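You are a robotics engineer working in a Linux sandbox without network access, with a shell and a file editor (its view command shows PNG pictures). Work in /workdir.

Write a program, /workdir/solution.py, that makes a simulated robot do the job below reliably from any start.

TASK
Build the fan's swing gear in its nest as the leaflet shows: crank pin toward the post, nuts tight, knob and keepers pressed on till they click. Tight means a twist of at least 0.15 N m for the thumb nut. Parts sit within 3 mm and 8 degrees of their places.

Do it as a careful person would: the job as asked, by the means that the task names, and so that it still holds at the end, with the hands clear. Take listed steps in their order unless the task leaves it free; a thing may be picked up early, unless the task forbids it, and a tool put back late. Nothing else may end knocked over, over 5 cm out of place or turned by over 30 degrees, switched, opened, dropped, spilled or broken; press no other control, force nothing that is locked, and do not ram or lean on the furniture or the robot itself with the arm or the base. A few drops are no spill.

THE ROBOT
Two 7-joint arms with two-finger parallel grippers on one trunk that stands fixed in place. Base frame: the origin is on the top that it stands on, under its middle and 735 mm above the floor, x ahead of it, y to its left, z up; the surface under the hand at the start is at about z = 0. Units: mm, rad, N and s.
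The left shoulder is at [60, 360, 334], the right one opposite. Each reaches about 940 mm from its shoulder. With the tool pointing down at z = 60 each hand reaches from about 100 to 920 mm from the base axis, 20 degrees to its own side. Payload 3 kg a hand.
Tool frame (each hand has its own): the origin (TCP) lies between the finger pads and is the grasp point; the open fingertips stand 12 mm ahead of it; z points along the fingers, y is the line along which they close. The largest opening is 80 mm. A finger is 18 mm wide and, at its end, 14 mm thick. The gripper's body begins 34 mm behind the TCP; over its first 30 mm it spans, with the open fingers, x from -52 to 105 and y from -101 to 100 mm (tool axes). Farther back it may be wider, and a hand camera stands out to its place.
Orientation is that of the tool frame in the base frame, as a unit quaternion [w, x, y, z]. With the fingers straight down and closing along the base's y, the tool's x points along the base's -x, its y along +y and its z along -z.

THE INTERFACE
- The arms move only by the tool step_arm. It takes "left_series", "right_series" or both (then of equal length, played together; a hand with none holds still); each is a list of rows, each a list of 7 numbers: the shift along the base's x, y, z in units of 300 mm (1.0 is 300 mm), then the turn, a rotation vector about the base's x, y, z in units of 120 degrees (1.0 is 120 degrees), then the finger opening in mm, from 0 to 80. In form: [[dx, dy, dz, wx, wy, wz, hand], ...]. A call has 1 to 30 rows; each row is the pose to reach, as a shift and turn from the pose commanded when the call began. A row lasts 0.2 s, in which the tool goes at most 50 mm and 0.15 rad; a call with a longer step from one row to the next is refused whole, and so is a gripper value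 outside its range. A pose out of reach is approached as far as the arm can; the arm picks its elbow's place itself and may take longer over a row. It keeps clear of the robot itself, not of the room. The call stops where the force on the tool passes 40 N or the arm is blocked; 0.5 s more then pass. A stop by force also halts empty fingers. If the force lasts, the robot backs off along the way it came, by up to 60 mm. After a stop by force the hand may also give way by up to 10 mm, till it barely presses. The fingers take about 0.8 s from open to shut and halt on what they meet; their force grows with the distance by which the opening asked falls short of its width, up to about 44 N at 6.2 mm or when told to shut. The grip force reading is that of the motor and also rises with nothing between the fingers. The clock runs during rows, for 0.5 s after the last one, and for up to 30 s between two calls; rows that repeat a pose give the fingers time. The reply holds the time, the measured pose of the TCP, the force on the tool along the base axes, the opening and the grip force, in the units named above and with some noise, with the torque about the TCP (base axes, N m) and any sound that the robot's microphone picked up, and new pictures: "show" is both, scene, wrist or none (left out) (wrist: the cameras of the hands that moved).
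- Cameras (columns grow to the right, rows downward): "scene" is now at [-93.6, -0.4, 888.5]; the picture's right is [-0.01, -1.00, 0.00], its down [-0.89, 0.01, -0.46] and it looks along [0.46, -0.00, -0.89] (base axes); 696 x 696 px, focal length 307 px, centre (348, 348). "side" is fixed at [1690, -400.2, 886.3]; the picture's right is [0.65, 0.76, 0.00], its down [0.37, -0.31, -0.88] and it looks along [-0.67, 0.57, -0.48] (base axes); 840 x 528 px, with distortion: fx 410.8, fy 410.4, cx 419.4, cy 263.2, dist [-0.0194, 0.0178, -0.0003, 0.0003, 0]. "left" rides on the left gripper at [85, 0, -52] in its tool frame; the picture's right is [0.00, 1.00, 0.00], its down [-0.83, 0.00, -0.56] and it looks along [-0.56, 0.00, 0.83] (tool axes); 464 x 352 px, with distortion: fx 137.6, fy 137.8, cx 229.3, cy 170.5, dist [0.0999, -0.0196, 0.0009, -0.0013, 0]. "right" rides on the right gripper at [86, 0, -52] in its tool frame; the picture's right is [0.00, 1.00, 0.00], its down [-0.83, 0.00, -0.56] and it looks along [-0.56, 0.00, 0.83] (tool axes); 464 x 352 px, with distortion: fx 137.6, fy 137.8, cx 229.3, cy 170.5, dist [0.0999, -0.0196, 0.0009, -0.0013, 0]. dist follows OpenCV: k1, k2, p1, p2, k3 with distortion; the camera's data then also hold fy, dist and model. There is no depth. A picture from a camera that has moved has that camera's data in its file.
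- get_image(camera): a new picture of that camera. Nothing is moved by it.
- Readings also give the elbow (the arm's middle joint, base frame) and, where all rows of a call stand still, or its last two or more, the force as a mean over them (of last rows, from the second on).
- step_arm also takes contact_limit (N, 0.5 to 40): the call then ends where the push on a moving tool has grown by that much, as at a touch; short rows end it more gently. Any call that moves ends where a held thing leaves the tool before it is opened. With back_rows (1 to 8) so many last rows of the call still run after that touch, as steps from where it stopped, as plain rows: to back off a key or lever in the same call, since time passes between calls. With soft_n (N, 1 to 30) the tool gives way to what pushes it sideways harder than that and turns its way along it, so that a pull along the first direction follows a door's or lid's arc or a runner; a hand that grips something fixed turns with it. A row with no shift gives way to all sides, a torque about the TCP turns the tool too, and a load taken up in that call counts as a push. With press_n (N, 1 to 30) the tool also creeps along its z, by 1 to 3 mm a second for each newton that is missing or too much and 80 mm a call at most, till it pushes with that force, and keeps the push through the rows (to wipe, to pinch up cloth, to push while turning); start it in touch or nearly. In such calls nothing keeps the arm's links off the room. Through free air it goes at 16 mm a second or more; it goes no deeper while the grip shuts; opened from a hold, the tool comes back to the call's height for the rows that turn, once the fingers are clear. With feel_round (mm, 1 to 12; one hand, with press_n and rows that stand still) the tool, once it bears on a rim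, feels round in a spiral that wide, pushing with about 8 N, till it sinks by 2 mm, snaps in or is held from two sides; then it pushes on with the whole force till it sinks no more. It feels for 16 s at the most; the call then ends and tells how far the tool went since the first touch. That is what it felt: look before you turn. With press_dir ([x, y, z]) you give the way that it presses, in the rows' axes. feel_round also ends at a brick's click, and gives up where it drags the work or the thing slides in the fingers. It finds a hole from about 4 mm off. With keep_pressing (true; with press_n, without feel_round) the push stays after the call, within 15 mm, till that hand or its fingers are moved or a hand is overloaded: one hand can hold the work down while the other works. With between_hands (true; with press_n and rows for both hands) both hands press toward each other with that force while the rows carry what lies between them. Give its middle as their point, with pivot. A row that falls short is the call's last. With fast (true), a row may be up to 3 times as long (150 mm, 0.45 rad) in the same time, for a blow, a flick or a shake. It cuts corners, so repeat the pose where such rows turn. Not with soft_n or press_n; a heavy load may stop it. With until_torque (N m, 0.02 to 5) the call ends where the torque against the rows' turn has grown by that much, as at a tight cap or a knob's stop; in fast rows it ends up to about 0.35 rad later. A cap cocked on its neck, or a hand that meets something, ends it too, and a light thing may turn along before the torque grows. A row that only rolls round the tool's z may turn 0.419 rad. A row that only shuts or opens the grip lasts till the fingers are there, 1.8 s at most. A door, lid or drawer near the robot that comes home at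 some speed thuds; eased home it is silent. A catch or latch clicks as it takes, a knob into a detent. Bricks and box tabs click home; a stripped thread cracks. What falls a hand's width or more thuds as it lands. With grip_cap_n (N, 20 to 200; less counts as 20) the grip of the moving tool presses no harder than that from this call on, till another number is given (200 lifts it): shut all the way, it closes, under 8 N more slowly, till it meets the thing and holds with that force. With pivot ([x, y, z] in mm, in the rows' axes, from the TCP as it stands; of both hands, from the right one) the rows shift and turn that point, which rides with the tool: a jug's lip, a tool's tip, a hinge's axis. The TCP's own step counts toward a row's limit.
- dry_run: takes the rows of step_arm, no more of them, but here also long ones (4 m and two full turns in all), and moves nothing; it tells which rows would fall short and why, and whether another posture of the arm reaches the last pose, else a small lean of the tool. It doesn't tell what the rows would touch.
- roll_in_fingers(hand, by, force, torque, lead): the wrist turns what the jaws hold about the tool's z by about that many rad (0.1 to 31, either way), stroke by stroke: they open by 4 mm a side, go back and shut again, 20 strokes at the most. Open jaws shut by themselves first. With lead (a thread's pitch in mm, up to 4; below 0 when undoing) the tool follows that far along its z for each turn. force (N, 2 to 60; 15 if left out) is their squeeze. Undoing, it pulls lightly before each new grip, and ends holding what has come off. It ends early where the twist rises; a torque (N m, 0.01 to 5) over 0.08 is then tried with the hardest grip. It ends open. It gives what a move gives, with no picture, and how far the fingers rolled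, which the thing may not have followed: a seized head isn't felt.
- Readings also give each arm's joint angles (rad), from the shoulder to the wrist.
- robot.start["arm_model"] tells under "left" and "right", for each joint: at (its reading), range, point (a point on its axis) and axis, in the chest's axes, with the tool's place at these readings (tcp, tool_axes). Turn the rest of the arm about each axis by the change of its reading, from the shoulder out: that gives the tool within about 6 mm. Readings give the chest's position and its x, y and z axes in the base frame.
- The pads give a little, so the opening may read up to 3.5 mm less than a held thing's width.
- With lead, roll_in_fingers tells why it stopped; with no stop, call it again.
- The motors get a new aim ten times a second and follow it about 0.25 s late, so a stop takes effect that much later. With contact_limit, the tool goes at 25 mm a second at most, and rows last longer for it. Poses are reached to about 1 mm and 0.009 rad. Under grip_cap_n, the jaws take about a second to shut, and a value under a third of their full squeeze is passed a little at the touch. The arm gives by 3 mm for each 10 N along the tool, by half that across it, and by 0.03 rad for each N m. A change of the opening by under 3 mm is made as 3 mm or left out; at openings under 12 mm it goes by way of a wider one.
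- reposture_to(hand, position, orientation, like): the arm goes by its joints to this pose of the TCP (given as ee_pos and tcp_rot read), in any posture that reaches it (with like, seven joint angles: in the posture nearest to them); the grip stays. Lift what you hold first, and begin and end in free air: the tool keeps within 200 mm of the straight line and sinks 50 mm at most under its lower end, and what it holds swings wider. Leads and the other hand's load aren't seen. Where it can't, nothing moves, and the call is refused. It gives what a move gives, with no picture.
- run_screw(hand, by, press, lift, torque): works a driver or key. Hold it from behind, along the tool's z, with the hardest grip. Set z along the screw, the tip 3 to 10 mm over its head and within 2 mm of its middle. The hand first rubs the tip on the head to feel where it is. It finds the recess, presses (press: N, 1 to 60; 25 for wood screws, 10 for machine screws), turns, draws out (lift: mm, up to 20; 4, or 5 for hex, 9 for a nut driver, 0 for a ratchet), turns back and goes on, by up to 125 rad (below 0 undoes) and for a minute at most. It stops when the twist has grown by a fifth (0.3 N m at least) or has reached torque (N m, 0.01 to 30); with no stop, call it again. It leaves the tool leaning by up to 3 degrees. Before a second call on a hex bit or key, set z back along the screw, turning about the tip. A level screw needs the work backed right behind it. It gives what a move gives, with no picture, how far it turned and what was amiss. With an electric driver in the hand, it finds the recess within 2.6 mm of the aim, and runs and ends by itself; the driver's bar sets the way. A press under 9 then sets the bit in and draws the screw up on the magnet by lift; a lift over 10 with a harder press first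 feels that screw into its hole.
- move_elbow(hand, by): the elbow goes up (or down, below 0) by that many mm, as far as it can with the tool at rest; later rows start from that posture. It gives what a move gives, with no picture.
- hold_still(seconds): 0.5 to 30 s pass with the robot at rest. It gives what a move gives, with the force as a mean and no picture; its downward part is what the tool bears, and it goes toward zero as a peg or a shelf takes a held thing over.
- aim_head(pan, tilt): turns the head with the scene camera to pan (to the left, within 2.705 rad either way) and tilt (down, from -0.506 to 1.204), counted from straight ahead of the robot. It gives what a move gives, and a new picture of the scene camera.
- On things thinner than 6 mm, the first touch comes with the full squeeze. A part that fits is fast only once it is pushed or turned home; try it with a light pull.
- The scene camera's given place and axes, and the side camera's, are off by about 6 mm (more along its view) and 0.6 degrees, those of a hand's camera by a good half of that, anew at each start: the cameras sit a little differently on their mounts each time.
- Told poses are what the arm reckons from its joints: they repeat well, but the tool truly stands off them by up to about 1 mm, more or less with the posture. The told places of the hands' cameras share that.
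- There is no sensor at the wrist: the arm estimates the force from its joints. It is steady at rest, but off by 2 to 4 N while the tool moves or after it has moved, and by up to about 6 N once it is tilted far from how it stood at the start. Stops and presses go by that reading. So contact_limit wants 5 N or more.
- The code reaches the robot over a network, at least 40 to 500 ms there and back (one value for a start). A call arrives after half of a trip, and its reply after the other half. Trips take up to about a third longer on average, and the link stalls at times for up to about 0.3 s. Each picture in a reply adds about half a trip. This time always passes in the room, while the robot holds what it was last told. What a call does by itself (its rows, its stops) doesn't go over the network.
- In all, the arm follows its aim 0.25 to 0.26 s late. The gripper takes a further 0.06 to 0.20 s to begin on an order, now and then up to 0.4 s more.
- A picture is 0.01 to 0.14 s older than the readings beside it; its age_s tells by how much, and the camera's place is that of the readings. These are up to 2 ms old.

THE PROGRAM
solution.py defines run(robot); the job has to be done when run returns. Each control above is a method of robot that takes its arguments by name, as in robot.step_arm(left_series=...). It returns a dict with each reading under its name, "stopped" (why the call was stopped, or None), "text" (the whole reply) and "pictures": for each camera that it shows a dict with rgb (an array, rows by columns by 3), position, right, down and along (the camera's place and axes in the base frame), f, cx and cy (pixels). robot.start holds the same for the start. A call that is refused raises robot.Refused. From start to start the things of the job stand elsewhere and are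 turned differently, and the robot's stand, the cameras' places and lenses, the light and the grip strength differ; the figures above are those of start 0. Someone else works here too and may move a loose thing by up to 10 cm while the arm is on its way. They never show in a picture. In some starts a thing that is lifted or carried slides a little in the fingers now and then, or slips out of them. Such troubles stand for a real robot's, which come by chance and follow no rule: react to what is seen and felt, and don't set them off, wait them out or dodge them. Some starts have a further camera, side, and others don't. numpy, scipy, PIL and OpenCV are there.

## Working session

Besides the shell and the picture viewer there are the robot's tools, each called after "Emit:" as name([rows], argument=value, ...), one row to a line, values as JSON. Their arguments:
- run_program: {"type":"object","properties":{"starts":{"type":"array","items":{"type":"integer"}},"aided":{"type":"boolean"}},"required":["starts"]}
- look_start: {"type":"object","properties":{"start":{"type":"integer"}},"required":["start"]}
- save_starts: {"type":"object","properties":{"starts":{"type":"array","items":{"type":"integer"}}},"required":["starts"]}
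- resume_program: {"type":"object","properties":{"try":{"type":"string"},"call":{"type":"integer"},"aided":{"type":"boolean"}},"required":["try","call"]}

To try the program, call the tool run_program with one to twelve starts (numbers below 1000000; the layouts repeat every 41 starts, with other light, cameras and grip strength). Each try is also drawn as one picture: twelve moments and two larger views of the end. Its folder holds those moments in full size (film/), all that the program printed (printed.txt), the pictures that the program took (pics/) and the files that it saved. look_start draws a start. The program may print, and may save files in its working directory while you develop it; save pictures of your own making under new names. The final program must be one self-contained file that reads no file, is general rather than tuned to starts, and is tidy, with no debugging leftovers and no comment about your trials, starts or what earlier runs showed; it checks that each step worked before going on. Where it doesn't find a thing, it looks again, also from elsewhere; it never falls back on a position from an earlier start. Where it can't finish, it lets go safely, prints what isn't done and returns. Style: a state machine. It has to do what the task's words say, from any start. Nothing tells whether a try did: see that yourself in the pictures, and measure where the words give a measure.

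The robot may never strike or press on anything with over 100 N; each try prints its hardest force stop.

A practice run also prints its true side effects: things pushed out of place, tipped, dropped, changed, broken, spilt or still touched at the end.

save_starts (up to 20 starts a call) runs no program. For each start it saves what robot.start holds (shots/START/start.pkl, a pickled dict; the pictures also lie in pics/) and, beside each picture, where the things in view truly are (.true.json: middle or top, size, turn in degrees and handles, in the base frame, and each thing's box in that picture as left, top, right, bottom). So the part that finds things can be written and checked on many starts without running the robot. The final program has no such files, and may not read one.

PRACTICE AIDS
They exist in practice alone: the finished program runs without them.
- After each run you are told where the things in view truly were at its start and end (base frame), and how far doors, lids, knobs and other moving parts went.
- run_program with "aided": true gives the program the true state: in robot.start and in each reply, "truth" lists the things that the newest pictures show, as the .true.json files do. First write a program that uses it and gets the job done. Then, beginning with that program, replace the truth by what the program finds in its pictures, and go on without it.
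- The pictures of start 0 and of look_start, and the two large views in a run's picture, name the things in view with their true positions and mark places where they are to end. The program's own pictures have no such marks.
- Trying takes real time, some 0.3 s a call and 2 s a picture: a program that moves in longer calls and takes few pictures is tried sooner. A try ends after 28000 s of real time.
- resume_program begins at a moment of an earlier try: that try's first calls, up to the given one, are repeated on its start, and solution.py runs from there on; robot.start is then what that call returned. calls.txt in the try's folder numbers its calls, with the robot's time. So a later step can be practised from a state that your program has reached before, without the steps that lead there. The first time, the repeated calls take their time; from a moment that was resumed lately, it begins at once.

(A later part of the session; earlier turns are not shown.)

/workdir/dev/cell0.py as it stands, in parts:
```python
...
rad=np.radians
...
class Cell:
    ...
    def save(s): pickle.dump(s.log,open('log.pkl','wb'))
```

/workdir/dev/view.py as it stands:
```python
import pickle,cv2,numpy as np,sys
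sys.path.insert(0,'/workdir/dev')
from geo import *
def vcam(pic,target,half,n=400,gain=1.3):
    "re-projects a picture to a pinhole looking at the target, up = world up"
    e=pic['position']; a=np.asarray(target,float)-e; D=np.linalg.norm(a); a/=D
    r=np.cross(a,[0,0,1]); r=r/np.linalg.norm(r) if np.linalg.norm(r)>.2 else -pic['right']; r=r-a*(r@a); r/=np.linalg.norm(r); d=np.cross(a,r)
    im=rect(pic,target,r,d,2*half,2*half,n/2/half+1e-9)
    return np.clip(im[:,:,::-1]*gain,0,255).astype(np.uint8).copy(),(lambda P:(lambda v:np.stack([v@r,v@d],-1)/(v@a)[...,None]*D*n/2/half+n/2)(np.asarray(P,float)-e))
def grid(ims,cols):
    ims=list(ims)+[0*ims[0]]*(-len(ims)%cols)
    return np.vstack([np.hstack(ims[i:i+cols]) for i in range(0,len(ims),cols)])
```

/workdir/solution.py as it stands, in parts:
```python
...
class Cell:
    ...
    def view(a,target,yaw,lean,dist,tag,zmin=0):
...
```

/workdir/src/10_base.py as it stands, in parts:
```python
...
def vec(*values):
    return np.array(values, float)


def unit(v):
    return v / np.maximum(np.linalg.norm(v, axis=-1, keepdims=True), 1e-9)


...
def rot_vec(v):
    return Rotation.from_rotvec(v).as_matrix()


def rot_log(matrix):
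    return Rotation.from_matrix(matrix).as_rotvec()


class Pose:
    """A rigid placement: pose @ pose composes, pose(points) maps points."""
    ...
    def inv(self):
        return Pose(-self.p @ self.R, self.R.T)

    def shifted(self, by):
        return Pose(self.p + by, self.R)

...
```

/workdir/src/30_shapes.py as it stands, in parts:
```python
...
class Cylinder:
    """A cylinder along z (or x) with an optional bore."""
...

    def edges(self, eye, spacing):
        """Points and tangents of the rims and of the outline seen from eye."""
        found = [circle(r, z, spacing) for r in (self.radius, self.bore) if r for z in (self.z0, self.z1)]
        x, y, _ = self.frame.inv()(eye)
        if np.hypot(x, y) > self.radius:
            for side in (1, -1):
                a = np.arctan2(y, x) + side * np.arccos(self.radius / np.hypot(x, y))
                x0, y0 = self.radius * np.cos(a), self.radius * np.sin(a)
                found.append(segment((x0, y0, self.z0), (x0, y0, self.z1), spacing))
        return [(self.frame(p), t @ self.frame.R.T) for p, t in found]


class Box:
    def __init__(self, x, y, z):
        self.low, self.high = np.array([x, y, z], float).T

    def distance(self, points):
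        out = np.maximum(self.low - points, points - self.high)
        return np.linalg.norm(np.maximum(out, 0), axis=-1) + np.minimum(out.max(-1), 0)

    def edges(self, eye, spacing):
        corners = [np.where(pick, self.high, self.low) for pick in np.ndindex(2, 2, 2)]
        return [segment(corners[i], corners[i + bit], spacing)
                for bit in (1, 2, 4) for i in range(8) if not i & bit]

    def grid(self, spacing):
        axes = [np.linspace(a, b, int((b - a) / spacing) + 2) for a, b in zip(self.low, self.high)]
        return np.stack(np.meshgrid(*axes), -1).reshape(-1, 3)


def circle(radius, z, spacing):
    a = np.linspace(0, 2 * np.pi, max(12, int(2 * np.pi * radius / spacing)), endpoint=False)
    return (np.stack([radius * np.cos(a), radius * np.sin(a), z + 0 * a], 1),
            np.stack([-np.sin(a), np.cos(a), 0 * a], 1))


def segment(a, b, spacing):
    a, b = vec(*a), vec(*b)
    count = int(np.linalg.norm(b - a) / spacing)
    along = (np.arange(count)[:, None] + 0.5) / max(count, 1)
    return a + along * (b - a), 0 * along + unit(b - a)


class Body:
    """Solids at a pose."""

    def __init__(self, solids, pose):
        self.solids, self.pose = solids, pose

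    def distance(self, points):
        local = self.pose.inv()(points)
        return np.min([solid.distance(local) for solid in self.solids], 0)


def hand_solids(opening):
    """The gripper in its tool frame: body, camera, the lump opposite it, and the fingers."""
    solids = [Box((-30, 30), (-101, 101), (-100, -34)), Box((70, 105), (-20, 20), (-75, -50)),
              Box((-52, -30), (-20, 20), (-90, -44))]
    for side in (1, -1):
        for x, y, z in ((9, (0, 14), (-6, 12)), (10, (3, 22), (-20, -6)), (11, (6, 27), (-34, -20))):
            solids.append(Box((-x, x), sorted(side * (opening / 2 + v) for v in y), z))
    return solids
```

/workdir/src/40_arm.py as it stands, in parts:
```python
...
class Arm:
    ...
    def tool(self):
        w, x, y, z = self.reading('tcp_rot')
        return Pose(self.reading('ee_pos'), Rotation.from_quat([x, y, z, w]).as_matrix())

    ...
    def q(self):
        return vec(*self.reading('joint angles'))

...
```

View /tmp/m.png

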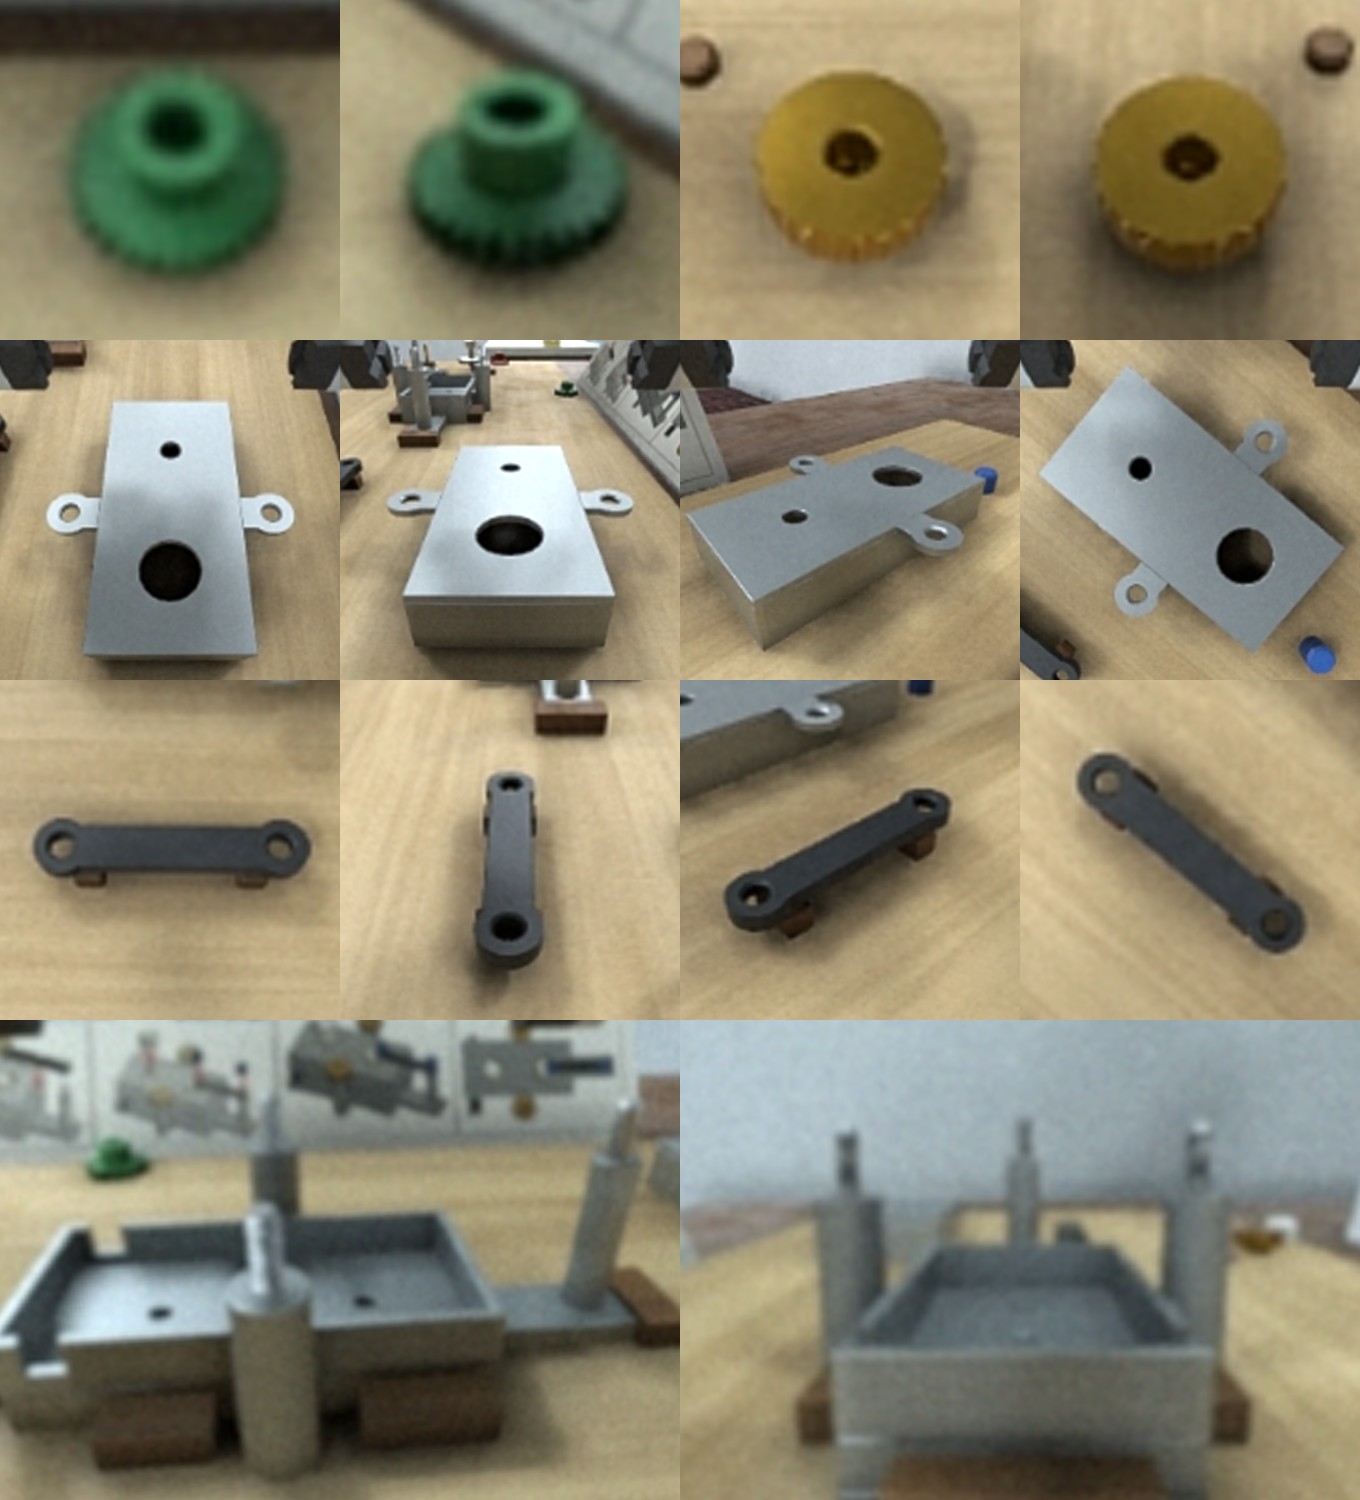

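```bash
cd /workdir; python3 - <<'E'
s=open('src/30_shapes.py').read()
a=s.index('    def edges(self, eye, spacing):\n        """Points'); b=s.index('class Box')
s=s[:a]+'''    def creases(self):
        rims = [circle(r, z) for r in (self.radius, self.bore) if r for z in (self.z0, self.z1)]
        return [(self.frame(p), t @ self.frame.R.T) for p, t in rims]

    def outline(self, eye):
        x, y, _ = self.frame.inv()(eye)
        sides = np.arctan2(y, x) + vec(1, -1) * np.arccos(min(1, self.radius / np.hypot(x, y)))
        feet = self.radius * np.stack([np.cos(sides), np.sin(sides)], 1)
        return [segment(self.frame((*foot, self.z0)), self.frame((*foot, self.z1))) for foot in feet]


'''+s[b:]
s=s.replace('''    def edges(self, eye, spacing):
        corners''','''    def creases(self):
        corners''').replace('''        return [segment(corners[i], corners[i + bit], spacing)
                for bit in (1, 2, 4) for i in range(8) if not i & bit]
''','''        return [segment(corners[i], corners[i + bit]) for bit in (1, 2, 4) for i in range(8) if not i & bit]

    def outline(self, eye):
        return []
''')
s=s.replace('def circle(radius, z, spacing):','def circle(radius, z):').replace('max(12, int(2 * np.pi * radius / spacing))','int(np.clip(6 * radius, 16, 64))')
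s=s.replace('def segment(a, b, spacing):','def segment(a, b):').replace('count = int(np.linalg.norm(b - a) / spacing)','count = int(min(np.linalg.norm(b - a) / 1.5, 32))')
a=s.index('class Body'); b=s.index('def hand_solids')
s=s[:a]+'''def joined(curves):
    return np.vstack([p for p, _ in curves]), np.vstack([t for _, t in curves])


class Shape:
    """A union of solids, with the edges that a camera can see of it."""

    def __init__(self, *solids):
        self.solids = solids

    def distance(self, points):
        return np.min([solid.distance(points) for solid in self.solids], 0)

    def all_creases(self):
        return joined([curve for solid in self.solids for curve in solid.creases()])

    def is_crease(self, points, tangents):
        """False where the solids join flush, or the point lies inside."""
        u = unit(np.cross(tangents, (0.3, 0.5, 0.8)))
        a = np.linspace(0, 2 * np.pi, 16, endpoint=False)[:, None, None]
        share = (self.distance(points + 0.3 * (np.cos(a) * u + np.sin(a) * np.cross(tangents, u))) < 0).mean(0)
        return (np.abs(share - 0.5) > 0.15) & (share < 0.9) & (share > 0.1)

    @cached_property
    def creases(self):
        points, tangents = self.all_creases()
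        keep = self.is_crease(points, tangents)
        return points[keep], tangents[keep]

    def edges(self, eye):
        return joined([self.creases] + [curve for solid in self.solids for curve in solid.outline(eye)])


class Body:
    """A shape at a pose."""

    def __init__(self, shape, pose):
        self.shape, self.pose = shape, pose

    def distance(self, points):
        return self.shape.distance(self.pose.inv()(points))

    def hides(self, points, eye):
        """Which points lie behind this body as seen from eye."""
        points, eye = self.pose.inv()(points), self.pose.inv()(eye)
        toward, length = unit(eye - points), np.linalg.norm(eye - points, axis=1)
        travelled, hidden = np.full(len(points), 1.2), np.zeros(len(points), bool)
        live = np.arange(len(points))
        while len(live):
            gap = self.shape.distance(points[live] + travelled[live, None] * toward[live])
            hidden[live] = gap < -0.15
            travelled[live] += np.maximum(gap, 1.5)
            live = live[~hidden[live] & (travelled[live] < length[live] - 25)]
        return hidden


'''+s[b:]
open('src/30_shapes.py','w').write(s)
E
sed -i '1i from functools import cached_property\n' src/10_base.py
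cat > src/50_vision.py <<'E'


# ---------------------------------------------------------------- pictures

def nudge(x):
    """A small change of pose from a shift in mm and a turn in rad."""
    return Pose(x[:3], rot_vec(x[3:6]))


class Picture:
    """A hand camera's picture, with the tool pose and the opening at which it was taken."""

    def __init__(self, data, tool, opening, mount):
        self.data, self.tool, self.opening, self.mount = data, tool, opening, mount
        self.rgb = np.asarray(data['rgb'], np.float32)
        self.told = Pose(data['position'], np.stack([data['right'], data['down'], data['along']], 1))

    @property
    def camera(self):
        return self.told @ nudge(self.mount)

    def pixels(self, seen):
        """Pixels of points in the camera's frame."""
        data = self.data
        depth = np.maximum(seen[..., 2], 1e-3)
        x, y = np.clip(seen[..., 0] / depth, -2, 2), np.clip(seen[..., 1] / depth, -2, 2)
        k1, k2, p1, p2, k3 = data.get('dist', np.zeros(5))
        r2 = np.minimum(x * x + y * y, 4.5)
        radial = 1 + r2 * (k1 + r2 * (k2 + r2 * k3))
        u = x * radial + 2 * p1 * x * y + p2 * (r2 + 2 * x * x)
        v = y * radial + p1 * (r2 + 2 * y * y) + 2 * p2 * x * y
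        return np.stack([data['cx'] + data['f'] * u, data['cy'] + data.get('fy', data['f']) * v], -1)

    def project(self, points):
        return self.pixels(self.camera.inv()(points))

    def sample(self, pixels, image=None):
        image = self.rgb if image is None else image
        flat = pixels.reshape(-1, pixels.shape[-2], 2).astype(np.float32)
        values = cv2.remap(image, flat, None, cv2.INTER_CUBIC, borderMode=cv2.BORDER_REPLICATE)
        return values.reshape(pixels.shape[:-1] + image.shape[2:])

    @cached_property
    def usable(self):
        """The pixels that show neither the gripper nor the picture's rim."""
        mask = np.zeros(self.rgb.shape[:2], np.uint8)
        for box in hand_solids(self.opening)[3:]:
            hull = cv2.convexHull(self.project(self.tool(box.grid(8))).round().astype(np.int32))
            cv2.fillConvexPoly(mask, hull, 1)
        mask[int(self.project(self.tool((20, 0, -34)))[1]) - 4:] = 1
        mask[[0, -1]] = mask[:, [0, -1]] = 1
        return cv2.dilate(mask, np.ones((5, 5), np.uint8)) == 0

    def shows(self, pixels):
        rows, columns = self.usable.shape
        u, v = np.clip(pixels[..., 0], 0, columns - 1), np.clip(pixels[..., 1], 0, rows - 1)
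        return self.usable[v.round().astype(int), u.round().astype(int)]

    def visible_edges(self, body, others=()):
        """Points and tangents, in the body's frame, of the edges that this picture shows of it."""
        eye = self.camera.p
        points, tangents = body.shape.edges(body.pose.inv()(eye))
        world = body.pose(points)
        keep = self.shows(self.project(world))
        for blocker in (body, *others):
            keep[keep] = ~blocker.hides(world[keep], eye)
        return points[keep], tangents[keep]

    def find_edges(self, pixels, normals, reach):
        """How far along its normal each pixel is from an edge, and how distinct that edge is."""
        steps = np.arange(-reach - 1.5, reach + 1.6, 0.5)
        line = pixels[:, None] + steps[:, None] * normals[:, None]
        sideways = normals[:, None, ::-1] * (1, -1)
        profile = np.mean([self.sample(line + s * sideways) for s in (-1, 0, 1)], 0)
        slope = profile[:, 2:] - profile[:, :-2]
        colour = slope - slope.mean(-1, keepdims=True)
        strength = np.sqrt((slope ** 2).mean(-1) + 3 * (colour ** 2).mean(-1))
        left, middle, right = strength[:, :-2], strength[:, 1:-1], strength[:, 2:]
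        steps = steps[2:-2]
        score = np.where((middle >= left) & (middle > right), middle, 0) * np.exp(-0.7 * (steps / reach) ** 2)
        rows, best = np.arange(len(pixels)), score.argmax(1)
        left, middle, right = left[rows, best], middle[rows, best], right[rows, best]
        offset = steps[best] + 0.25 * np.clip((left - right) / np.minimum(left + right - 2 * middle, -1e-6), -1, 1)
        return offset, np.where(score[rows, best] > 0, np.clip((middle - 4) / 10, 0, 1), 0)


def normals_of(pixels_of, points, tangents):
    along = unit(pixels_of(points + 0.2 * tangents) - pixels_of(points - 0.2 * tangents))
    return along[:, ::-1] * (1, -1)


def fit_edges(views, spread, reaches=(5, 3.5, 2.5, 1.5, 1.5)):
    """Fits parameters, starting from zero, so that model edges lie on the pictures' edges.

    A view is (picture, points, tangents, place): place(x) is the model's pose in the camera's frame.
    spread is how far each parameter is expected to be off. Returns the parameters and the share of the
    model's edges that was found in the pictures.
    """
    spread = np.asarray(spread, float)
    free = np.flatnonzero(spread > 0)
    x, support = np.zeros(len(spread)), 0.0
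    views = [view for view in views if len(view[1])]
    for reach in reaches if views else ():
        slopes, offsets, weights = [], [], []
        for picture, points, tangents, place in views:
            pose = place(x)
            pixels = picture.pixels(pose(points))
            normals = normals_of(lambda p: picture.pixels(pose(p)), points, tangents)
            offset, weight = picture.find_edges(pixels, normals, reach)
            moved = [picture.pixels(place(x + 1e-3 * spread * (np.arange(len(x)) == i))(points)) for i in free]
            slopes.append((((np.array(moved) - pixels) * normals).sum(-1) / 1e-3).T)
            offsets.append(offset)
            weights.append(weight)
        slopes, offsets, weights = np.vstack(slopes), np.concatenate(offsets), np.concatenate(weights)
        step = np.zeros(len(free))
        for scale in (1.0, 0.6, 0.35, 0.35):
            trust = weights / (1 + ((offsets - slopes @ step) / (scale * reach)) ** 2) ** 2
            step = np.linalg.solve(slopes.T @ (trust[:, None] * slopes) + np.eye(len(free)),
                                   slopes.T @ (trust * offsets) - x[free] / spread[free])
        x[free] += step * spread[free]
        support = float(np.mean(weights * (np.abs(offsets - slopes @ step) < 0.9)))
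    return x, support
E
cat > dev/shapefit.py <<'E'
import glob,pickle,sys,time
for f in sorted(glob.glob('/workdir/src/[1-5]*.py')): exec(compile(open(f).read(),f,'exec'))
sys.path.insert(0,'/workdir/dev')
import view as V
np.set_printoptions(precision=2,suppress=True,linewidth=200)
def q2R(q): return Rotation.from_quat([q[1],q[2],q[3],q[0]]).as_matrix()
def pic(l,mount):
    h=l['cam']; r=l['read']; return Picture(l['pic'],Pose(r[h+'_ee_pos'],q2R(r[h+'_tcp_rot'])),r[h+'_grip_width'],mount)
def alledges(sh,eye): return joined([sh.all_creases()]+[c for s in sh.solids for c in s.outline(eye)])
def shapefit(pics,make,par,pose,posesd=(1,1,0,0,0,.01),cal=False,reaches=(5,4,3,3,2,2,1.5,1.5,1.5),vs=0.25,others=()):
    names=list(par); v0=np.array([par[k][0] for k in names],float); n=len(v0)
    sd=np.r_[[par[k][1] for k in names],posesd,np.array([4,4,4,.007,.007,.007])*cal,np.full(3*len(pics),vs)]
    x=np.zeros(len(sd)); m0=pics[0].mount.copy()
    def sh(x): return make(**dict(zip(names,v0+x[:n])))
    def cam(x,i): return pics[i].told.shifted(x[n+12+3*i:n+15+3*i])@nudge(m0+x[n+6:n+12])
    def bp(x): return pose@nudge(x[n:n+6])
    for reach in reaches:
        Js,Os,Ws=[],[],[]
        for i,p in enumerate(pics):
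            p.mount=m0+x[n+6:n+12]; S=sh(x); B=Body(S,bp(x)); eye=cam(x,i).p; el=B.pose.inv()(eye)
            P,T=alledges(S,el); nc=len(S.all_creases()[0]); keep=np.r_[S.is_crease(P[:nc],T[:nc]),np.ones(len(P)-nc,bool)]
            W=B.pose(P); keep&=p.shows(p.project(W))
            for o in (B,*others): keep[keep]=~o.hides(W[keep],eye)
            if not keep.any(): continue
            C=cam(x,i).inv()@bp(x); px=p.pixels(C(P[keep])); N=normals_of(lambda q:p.pixels(C(q)),P[keep],T[keep]); o,w=p.find_edges(px,N,reach)
            J=np.zeros((len(px),len(x)))
            for j in list(range(n+12))+list(range(n+12+3*i,n+15+3*i)):
                if sd[j]==0: continue
                for e in (1e-4,-1e-4):
                    y=x.copy(); y[j]+=e*sd[j]; P2=alledges(sh(y),el)[0] if j<n else P
                    if len(P2)==len(P): J[:,j]=((p.pixels((cam(y,i).inv()@bp(y))(P2[keep]))-px)*N).sum(1)/e; break
            Js.append(J);Os.append(o);Ws.append(w)
        J,o,w=np.vstack(Js),np.concatenate(Os),np.concatenate(Ws); st=np.zeros(len(x)); s=np.where(sd>0,sd,1)
        for sc in(1,.6,.35,.35):
            t=w/(1+((o-J@st)/(sc*reach))**2)**2; H=J.T@(t[:,None]*J)+np.eye(len(x)); st=np.linalg.solve(H,J.T@(t*o)-x/s)
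        x+=st*sd
    e=np.sqrt(np.diag(np.linalg.inv(H)))*sd
    print({k:f'{a:.2f}~{b:.2f}' for k,a,b in zip(names,v0+x[:n],e)})
    print('pose',bp(x).p,np.degrees(rot_log(bp(x).R)),'mount',(m0+x[n+6:n+12])[:3],np.degrees((m0+x[n+6:n+12])[3:]),'support %.2f'%np.mean(w*(abs(o-J@st)<.9)),'view sd',x[n+12:].reshape(-1,3).std(0))
    for p in pics: p.mount=m0+x[n+6:n+12]
    return Body(sh(x),bp(x))
def overlay(p,B,half,n=450,centre=None,gain=1.1):
    c=p.camera; d={**p.data,'position':c.p,'right':c.R[:,0],'down':c.R[:,1],'along':c.R[:,2]}
    Bs=B if isinstance(B,list) else [B]
    im,f=V.vcam(d,Bs[0].pose(Bs[0].shape.creases[0].mean(0)) if centre is None else centre,half,n,gain)
    for b in Bs:
        for u in f(b.pose(p.visible_edges(b,[o for o in Bs if o is not b])[0])): cv2.circle(im,tuple(np.clip((u*16),-1e6,1e6).astype(int).tolist()),12,(255,0,255),-1,cv2.LINE_AA,4)
    return im[:n,:n]
E
cat > /tmp/a.py <<'E'
exec(open('dev/shapefit.py').read())
L=pickle.load(open('runs/007_start1/log.pkl','rb'))
P=[pic(l,np.zeros(6)) for l in L if l['tag']=='case']
def case(w,y0,y1,top,wall,floor,h1,h2,h3,hr,sx,sy,sr,sz,pr,pz,py,por,poz,ppr,ppz,aw,az,s0,s1,sb,ae):
    S=[]
    for s in(1,-1):
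        X=sorted((s*w,s*(w-wall)))
        S+=[Box(X,(y0,s0),(0,top)),Box(X,(s1,y1),(0,top)),Box(X,(s0,s1),(0,sb)),Cylinder(sr,0,sz,(s*sx,sy)),Cylinder(pr,sz,pz,(s*sx,sy))]
    S+=[Box((-w,w),(y0,y0+wall),(0,top)),Box((-w,w),(y1-wall,y1),(0,top))]
    S+=[Box((-w,w),(y0,y1),(0,floor-1))]
    S+=[Cylinder(12,floor-1,floor,(0,h),hr) for h in(h1,h2,h3)]+[Box((-w,-5),(y0,y1),(0,floor)),Box((5,w),(y0,y1),(0,floor))]+[Box((-5,5),y,(0,floor)) for y in((y0,h3-5),(h3+5,h2-5),(h2+5,h1-5),(h1+5,y1))]
    S+=[Box((-aw,aw),(ae,y0),(0,az)),Cylinder(por,az,poz,(0,py)),Cylinder(ppr,poz,ppz,(0,py))]
    return Shape(*S)
par=dict(w=28,y0=-53,y1=63,top=28,wall=3,floor=11,h1=32.5,h2=6.4,h3=-23.6,hr=3.3,sx=41,sy=3,sr=8,sz=47,pr=3,pz=62,py=-88,por=6,poz=53,ppr=3,ppz=66,aw=11,az=9,s0=48,s1=57,sb=20,ae=-99)
B=Body(case(**par),Pose((360,-50,12)))
cv2.imwrite('/tmp/m.png',V.grid([overlay(P[i],B,90,700,(360,-65,35)) for i in(0,2,5,10)],2))
E
python3 /tmp/a.py
```

```text
(no output)
```

View /tmp/m.png

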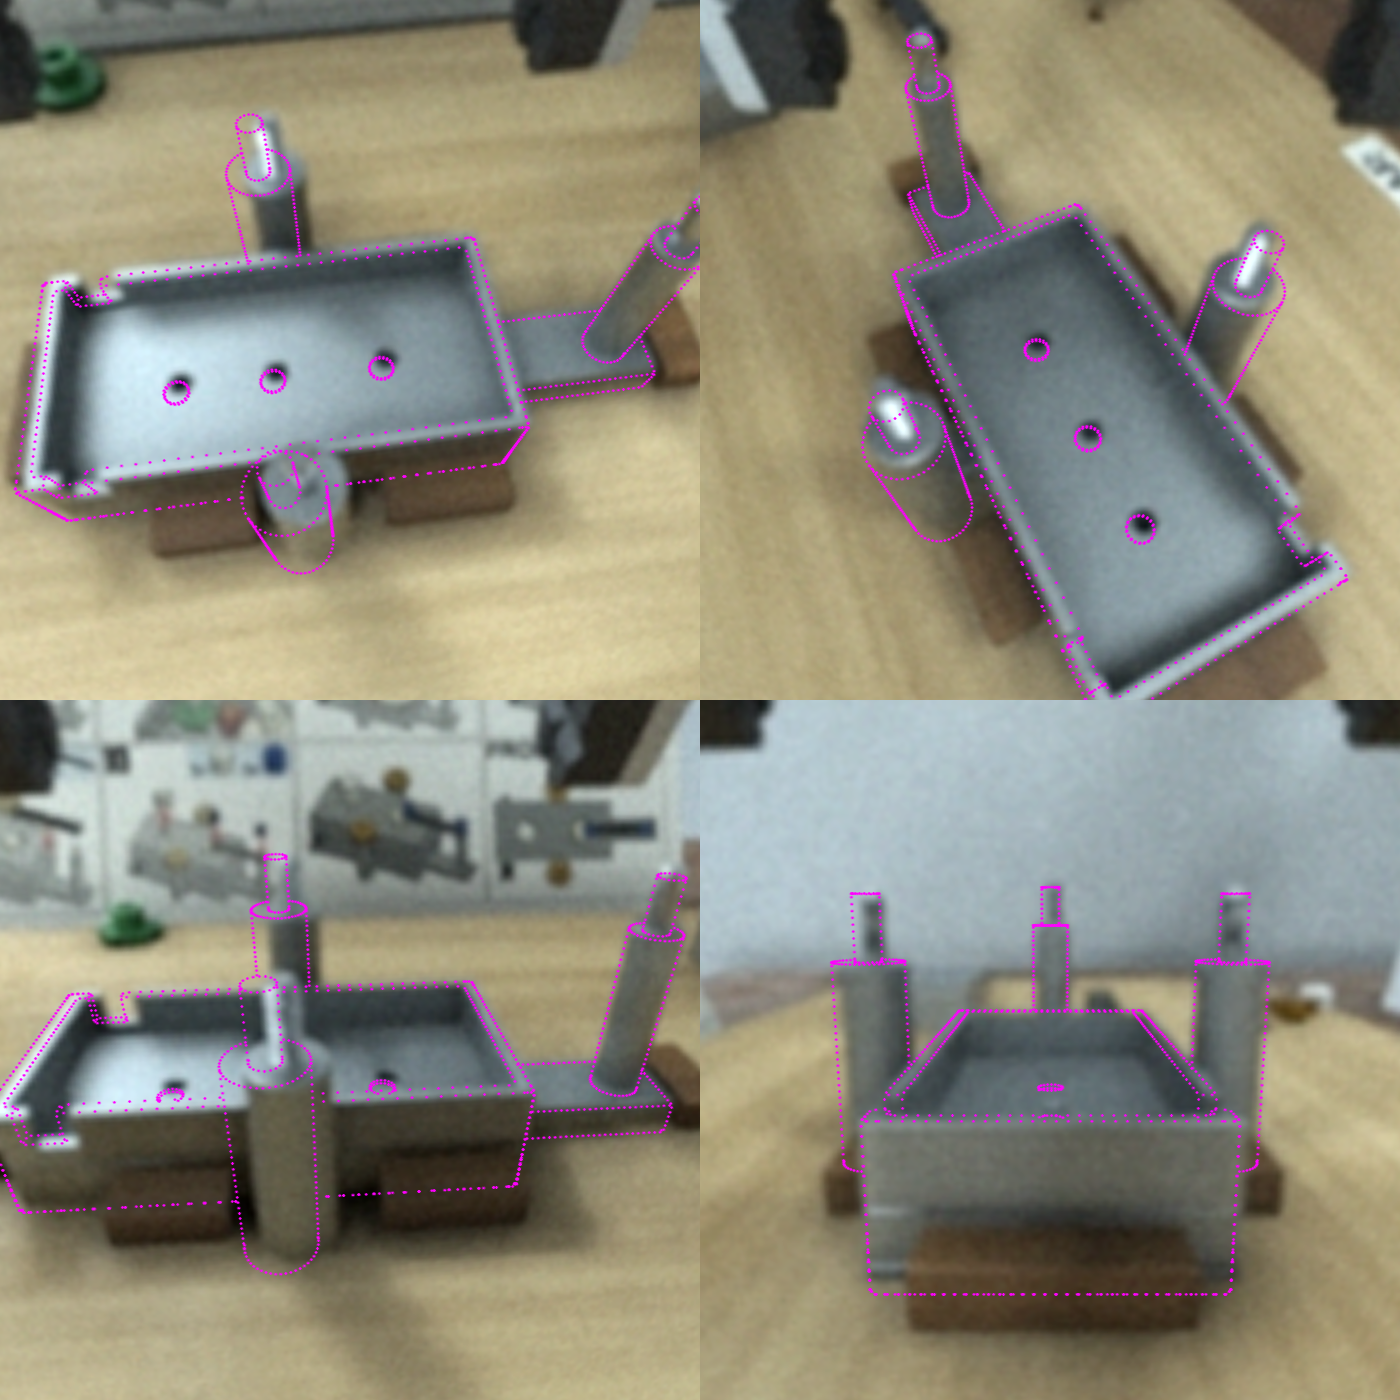

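```bash
cd /workdir; cat > /tmp/a.py <<'E'
exec(open('dev/shapefit.py').read())
L=pickle.load(open('runs/007_start1/log.pkl','rb'))
P=[pic(l,np.zeros(6)) for l in L if l['tag']=='case']
def case(w,y0,y1,top,wall,floor,h1,h2,h3,hr,sx,sy,sr,sz,pr,pz,py,por,poz,ppr,ppz,aw,az,s0,s1,sb,ae,nz,nx,n0,n1,n2,n3,nw,ne,nf,nv):
    S=[]
    for s in(1,-1):
        X=sorted((s*w,s*(w-wall))); N=sorted((s*(w+.5),s*nx))
        S+=[Box(X,(y0,s0),(floor,top)),Box(X,(s1,y1),(floor,top)),Box(X,(s0,s1),(floor,sb)),Cylinder(sr,0,sz,(s*sx,sy)),Cylinder(pr,sz,pz,(s*sx,sy)),Box(N,(n0,n1),(0,nz)),Box(N,(n2,n3),(0,nz))]
    S+=[Box((-w,w),(y0,y0+wall),(floor,top)),Box((-w,w),(y1-wall,y1),(floor,top)),Box((-nw,nw),(y1+.5,ne),(0,nz)),Box((-nv,nv),(nf,ae-.5),(0,nz))]
    S+=[Cylinder(12,0,floor,(0,h),hr) for h in(h1,h2,h3)]+[Box((-w,-5),(y0,y1),(0,floor)),Box((5,w),(y0,y1),(0,floor))]+[Box((-5,5),y,(0,floor)) for y in((y0,h3-5),(h3+5,h2-5),(h2+5,h1-5),(h1+5,y1))]
    S+=[Box((-aw,aw),(ae,y0),(0,az)),Cylinder(por,az,poz,(0,py)),Cylinder(ppr,poz,ppz,(0,py))]
    return Shape(*S)
par=dict(w=28,y0=-53,y1=63,top=27,wall=3,floor=12,h1=32.,h2=6,h3=-24,hr=3.3,sx=41,sy=0,sr=8,sz=47,pr=3,pz=62,py=-88,por=6,poz=53,ppr=3,ppz=66,aw=11,az=9,s0=47,s1=56,sb=20,ae=-99,nz=10,nx=40,n0=-48,n1=-18,n2=12,n3=38,nw=20,ne=75,nf=-111,nv=12)
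par={k:(v,2) for k,v in par.items()}; par['sy']=(0,0)
t=time.time()
B=shapefit(P,case,par,Pose((360,-50,12)),(2,2,0,0,0,.01),cal=True,reaches=(6,5,4,3,3,2,2,1.5,1.5)); print(time.time()-t)
np.save('/tmp/mountL.npy',P[0].mount)
cv2.imwrite('/tmp/m.png',V.grid([overlay(P[i],B,90,600,(360,-65,35)) for i in(0,2,5,7)],2))
E
python3 /tmp/a.py
```

```text
{'w': '28.92~0.17', 'y0': '-53.97~0.33', 'y1': '64.13~0.38', 'top': '26.61~0.19', 'wall': '-0.26~0.06', 'floor': '11.46~0.13', 'h1': '32.49~0.24', 'h2': '6.22~0.17', 'h3': '-24.28~0.21', 'hr': '2.52~0.06', 'sx': '41.48~0.24', 'sy': '0.00~0.00', 'sr': '7.93~0.06', 'sz': '44.68~0.26', 'pr': '2.63~0.06', 'pz': '60.57~0.37', 'py': '-89.13~0.52', 'por': '5.95~0.05', 'poz': '51.71~0.31', 'ppr': '2.92~0.06', 'ppz': '65.57~0.39', 'aw': '11.07~0.09', 'az': '7.65~0.16', 's0': '47.16~0.32', 's1': '56.45~0.36', 'sb': '18.74~0.36', 'ae': '-99.61~0.58', 'nz': '9.56~0.13', 'nx': '43.22~0.26', 'n0': '-50.42~0.32', 'n1': '-18.36~0.22', 'n2': '8.41~0.17', 'n3': '40.09~0.27', 'nw': '20.00~0.15', 'ne': '77.51~0.46', 'nf': '-114.17~0.67', 'nv': '14.85~0.12'}
pose [360.26 -49.77  12.  ] [0.   0.   0.07] mount [ 0.14 -1.93 -1.92] [-0.2   0.35  0.07] support 0.60 view sd [0.16 0.21 0.12]
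46.502766132354736
```

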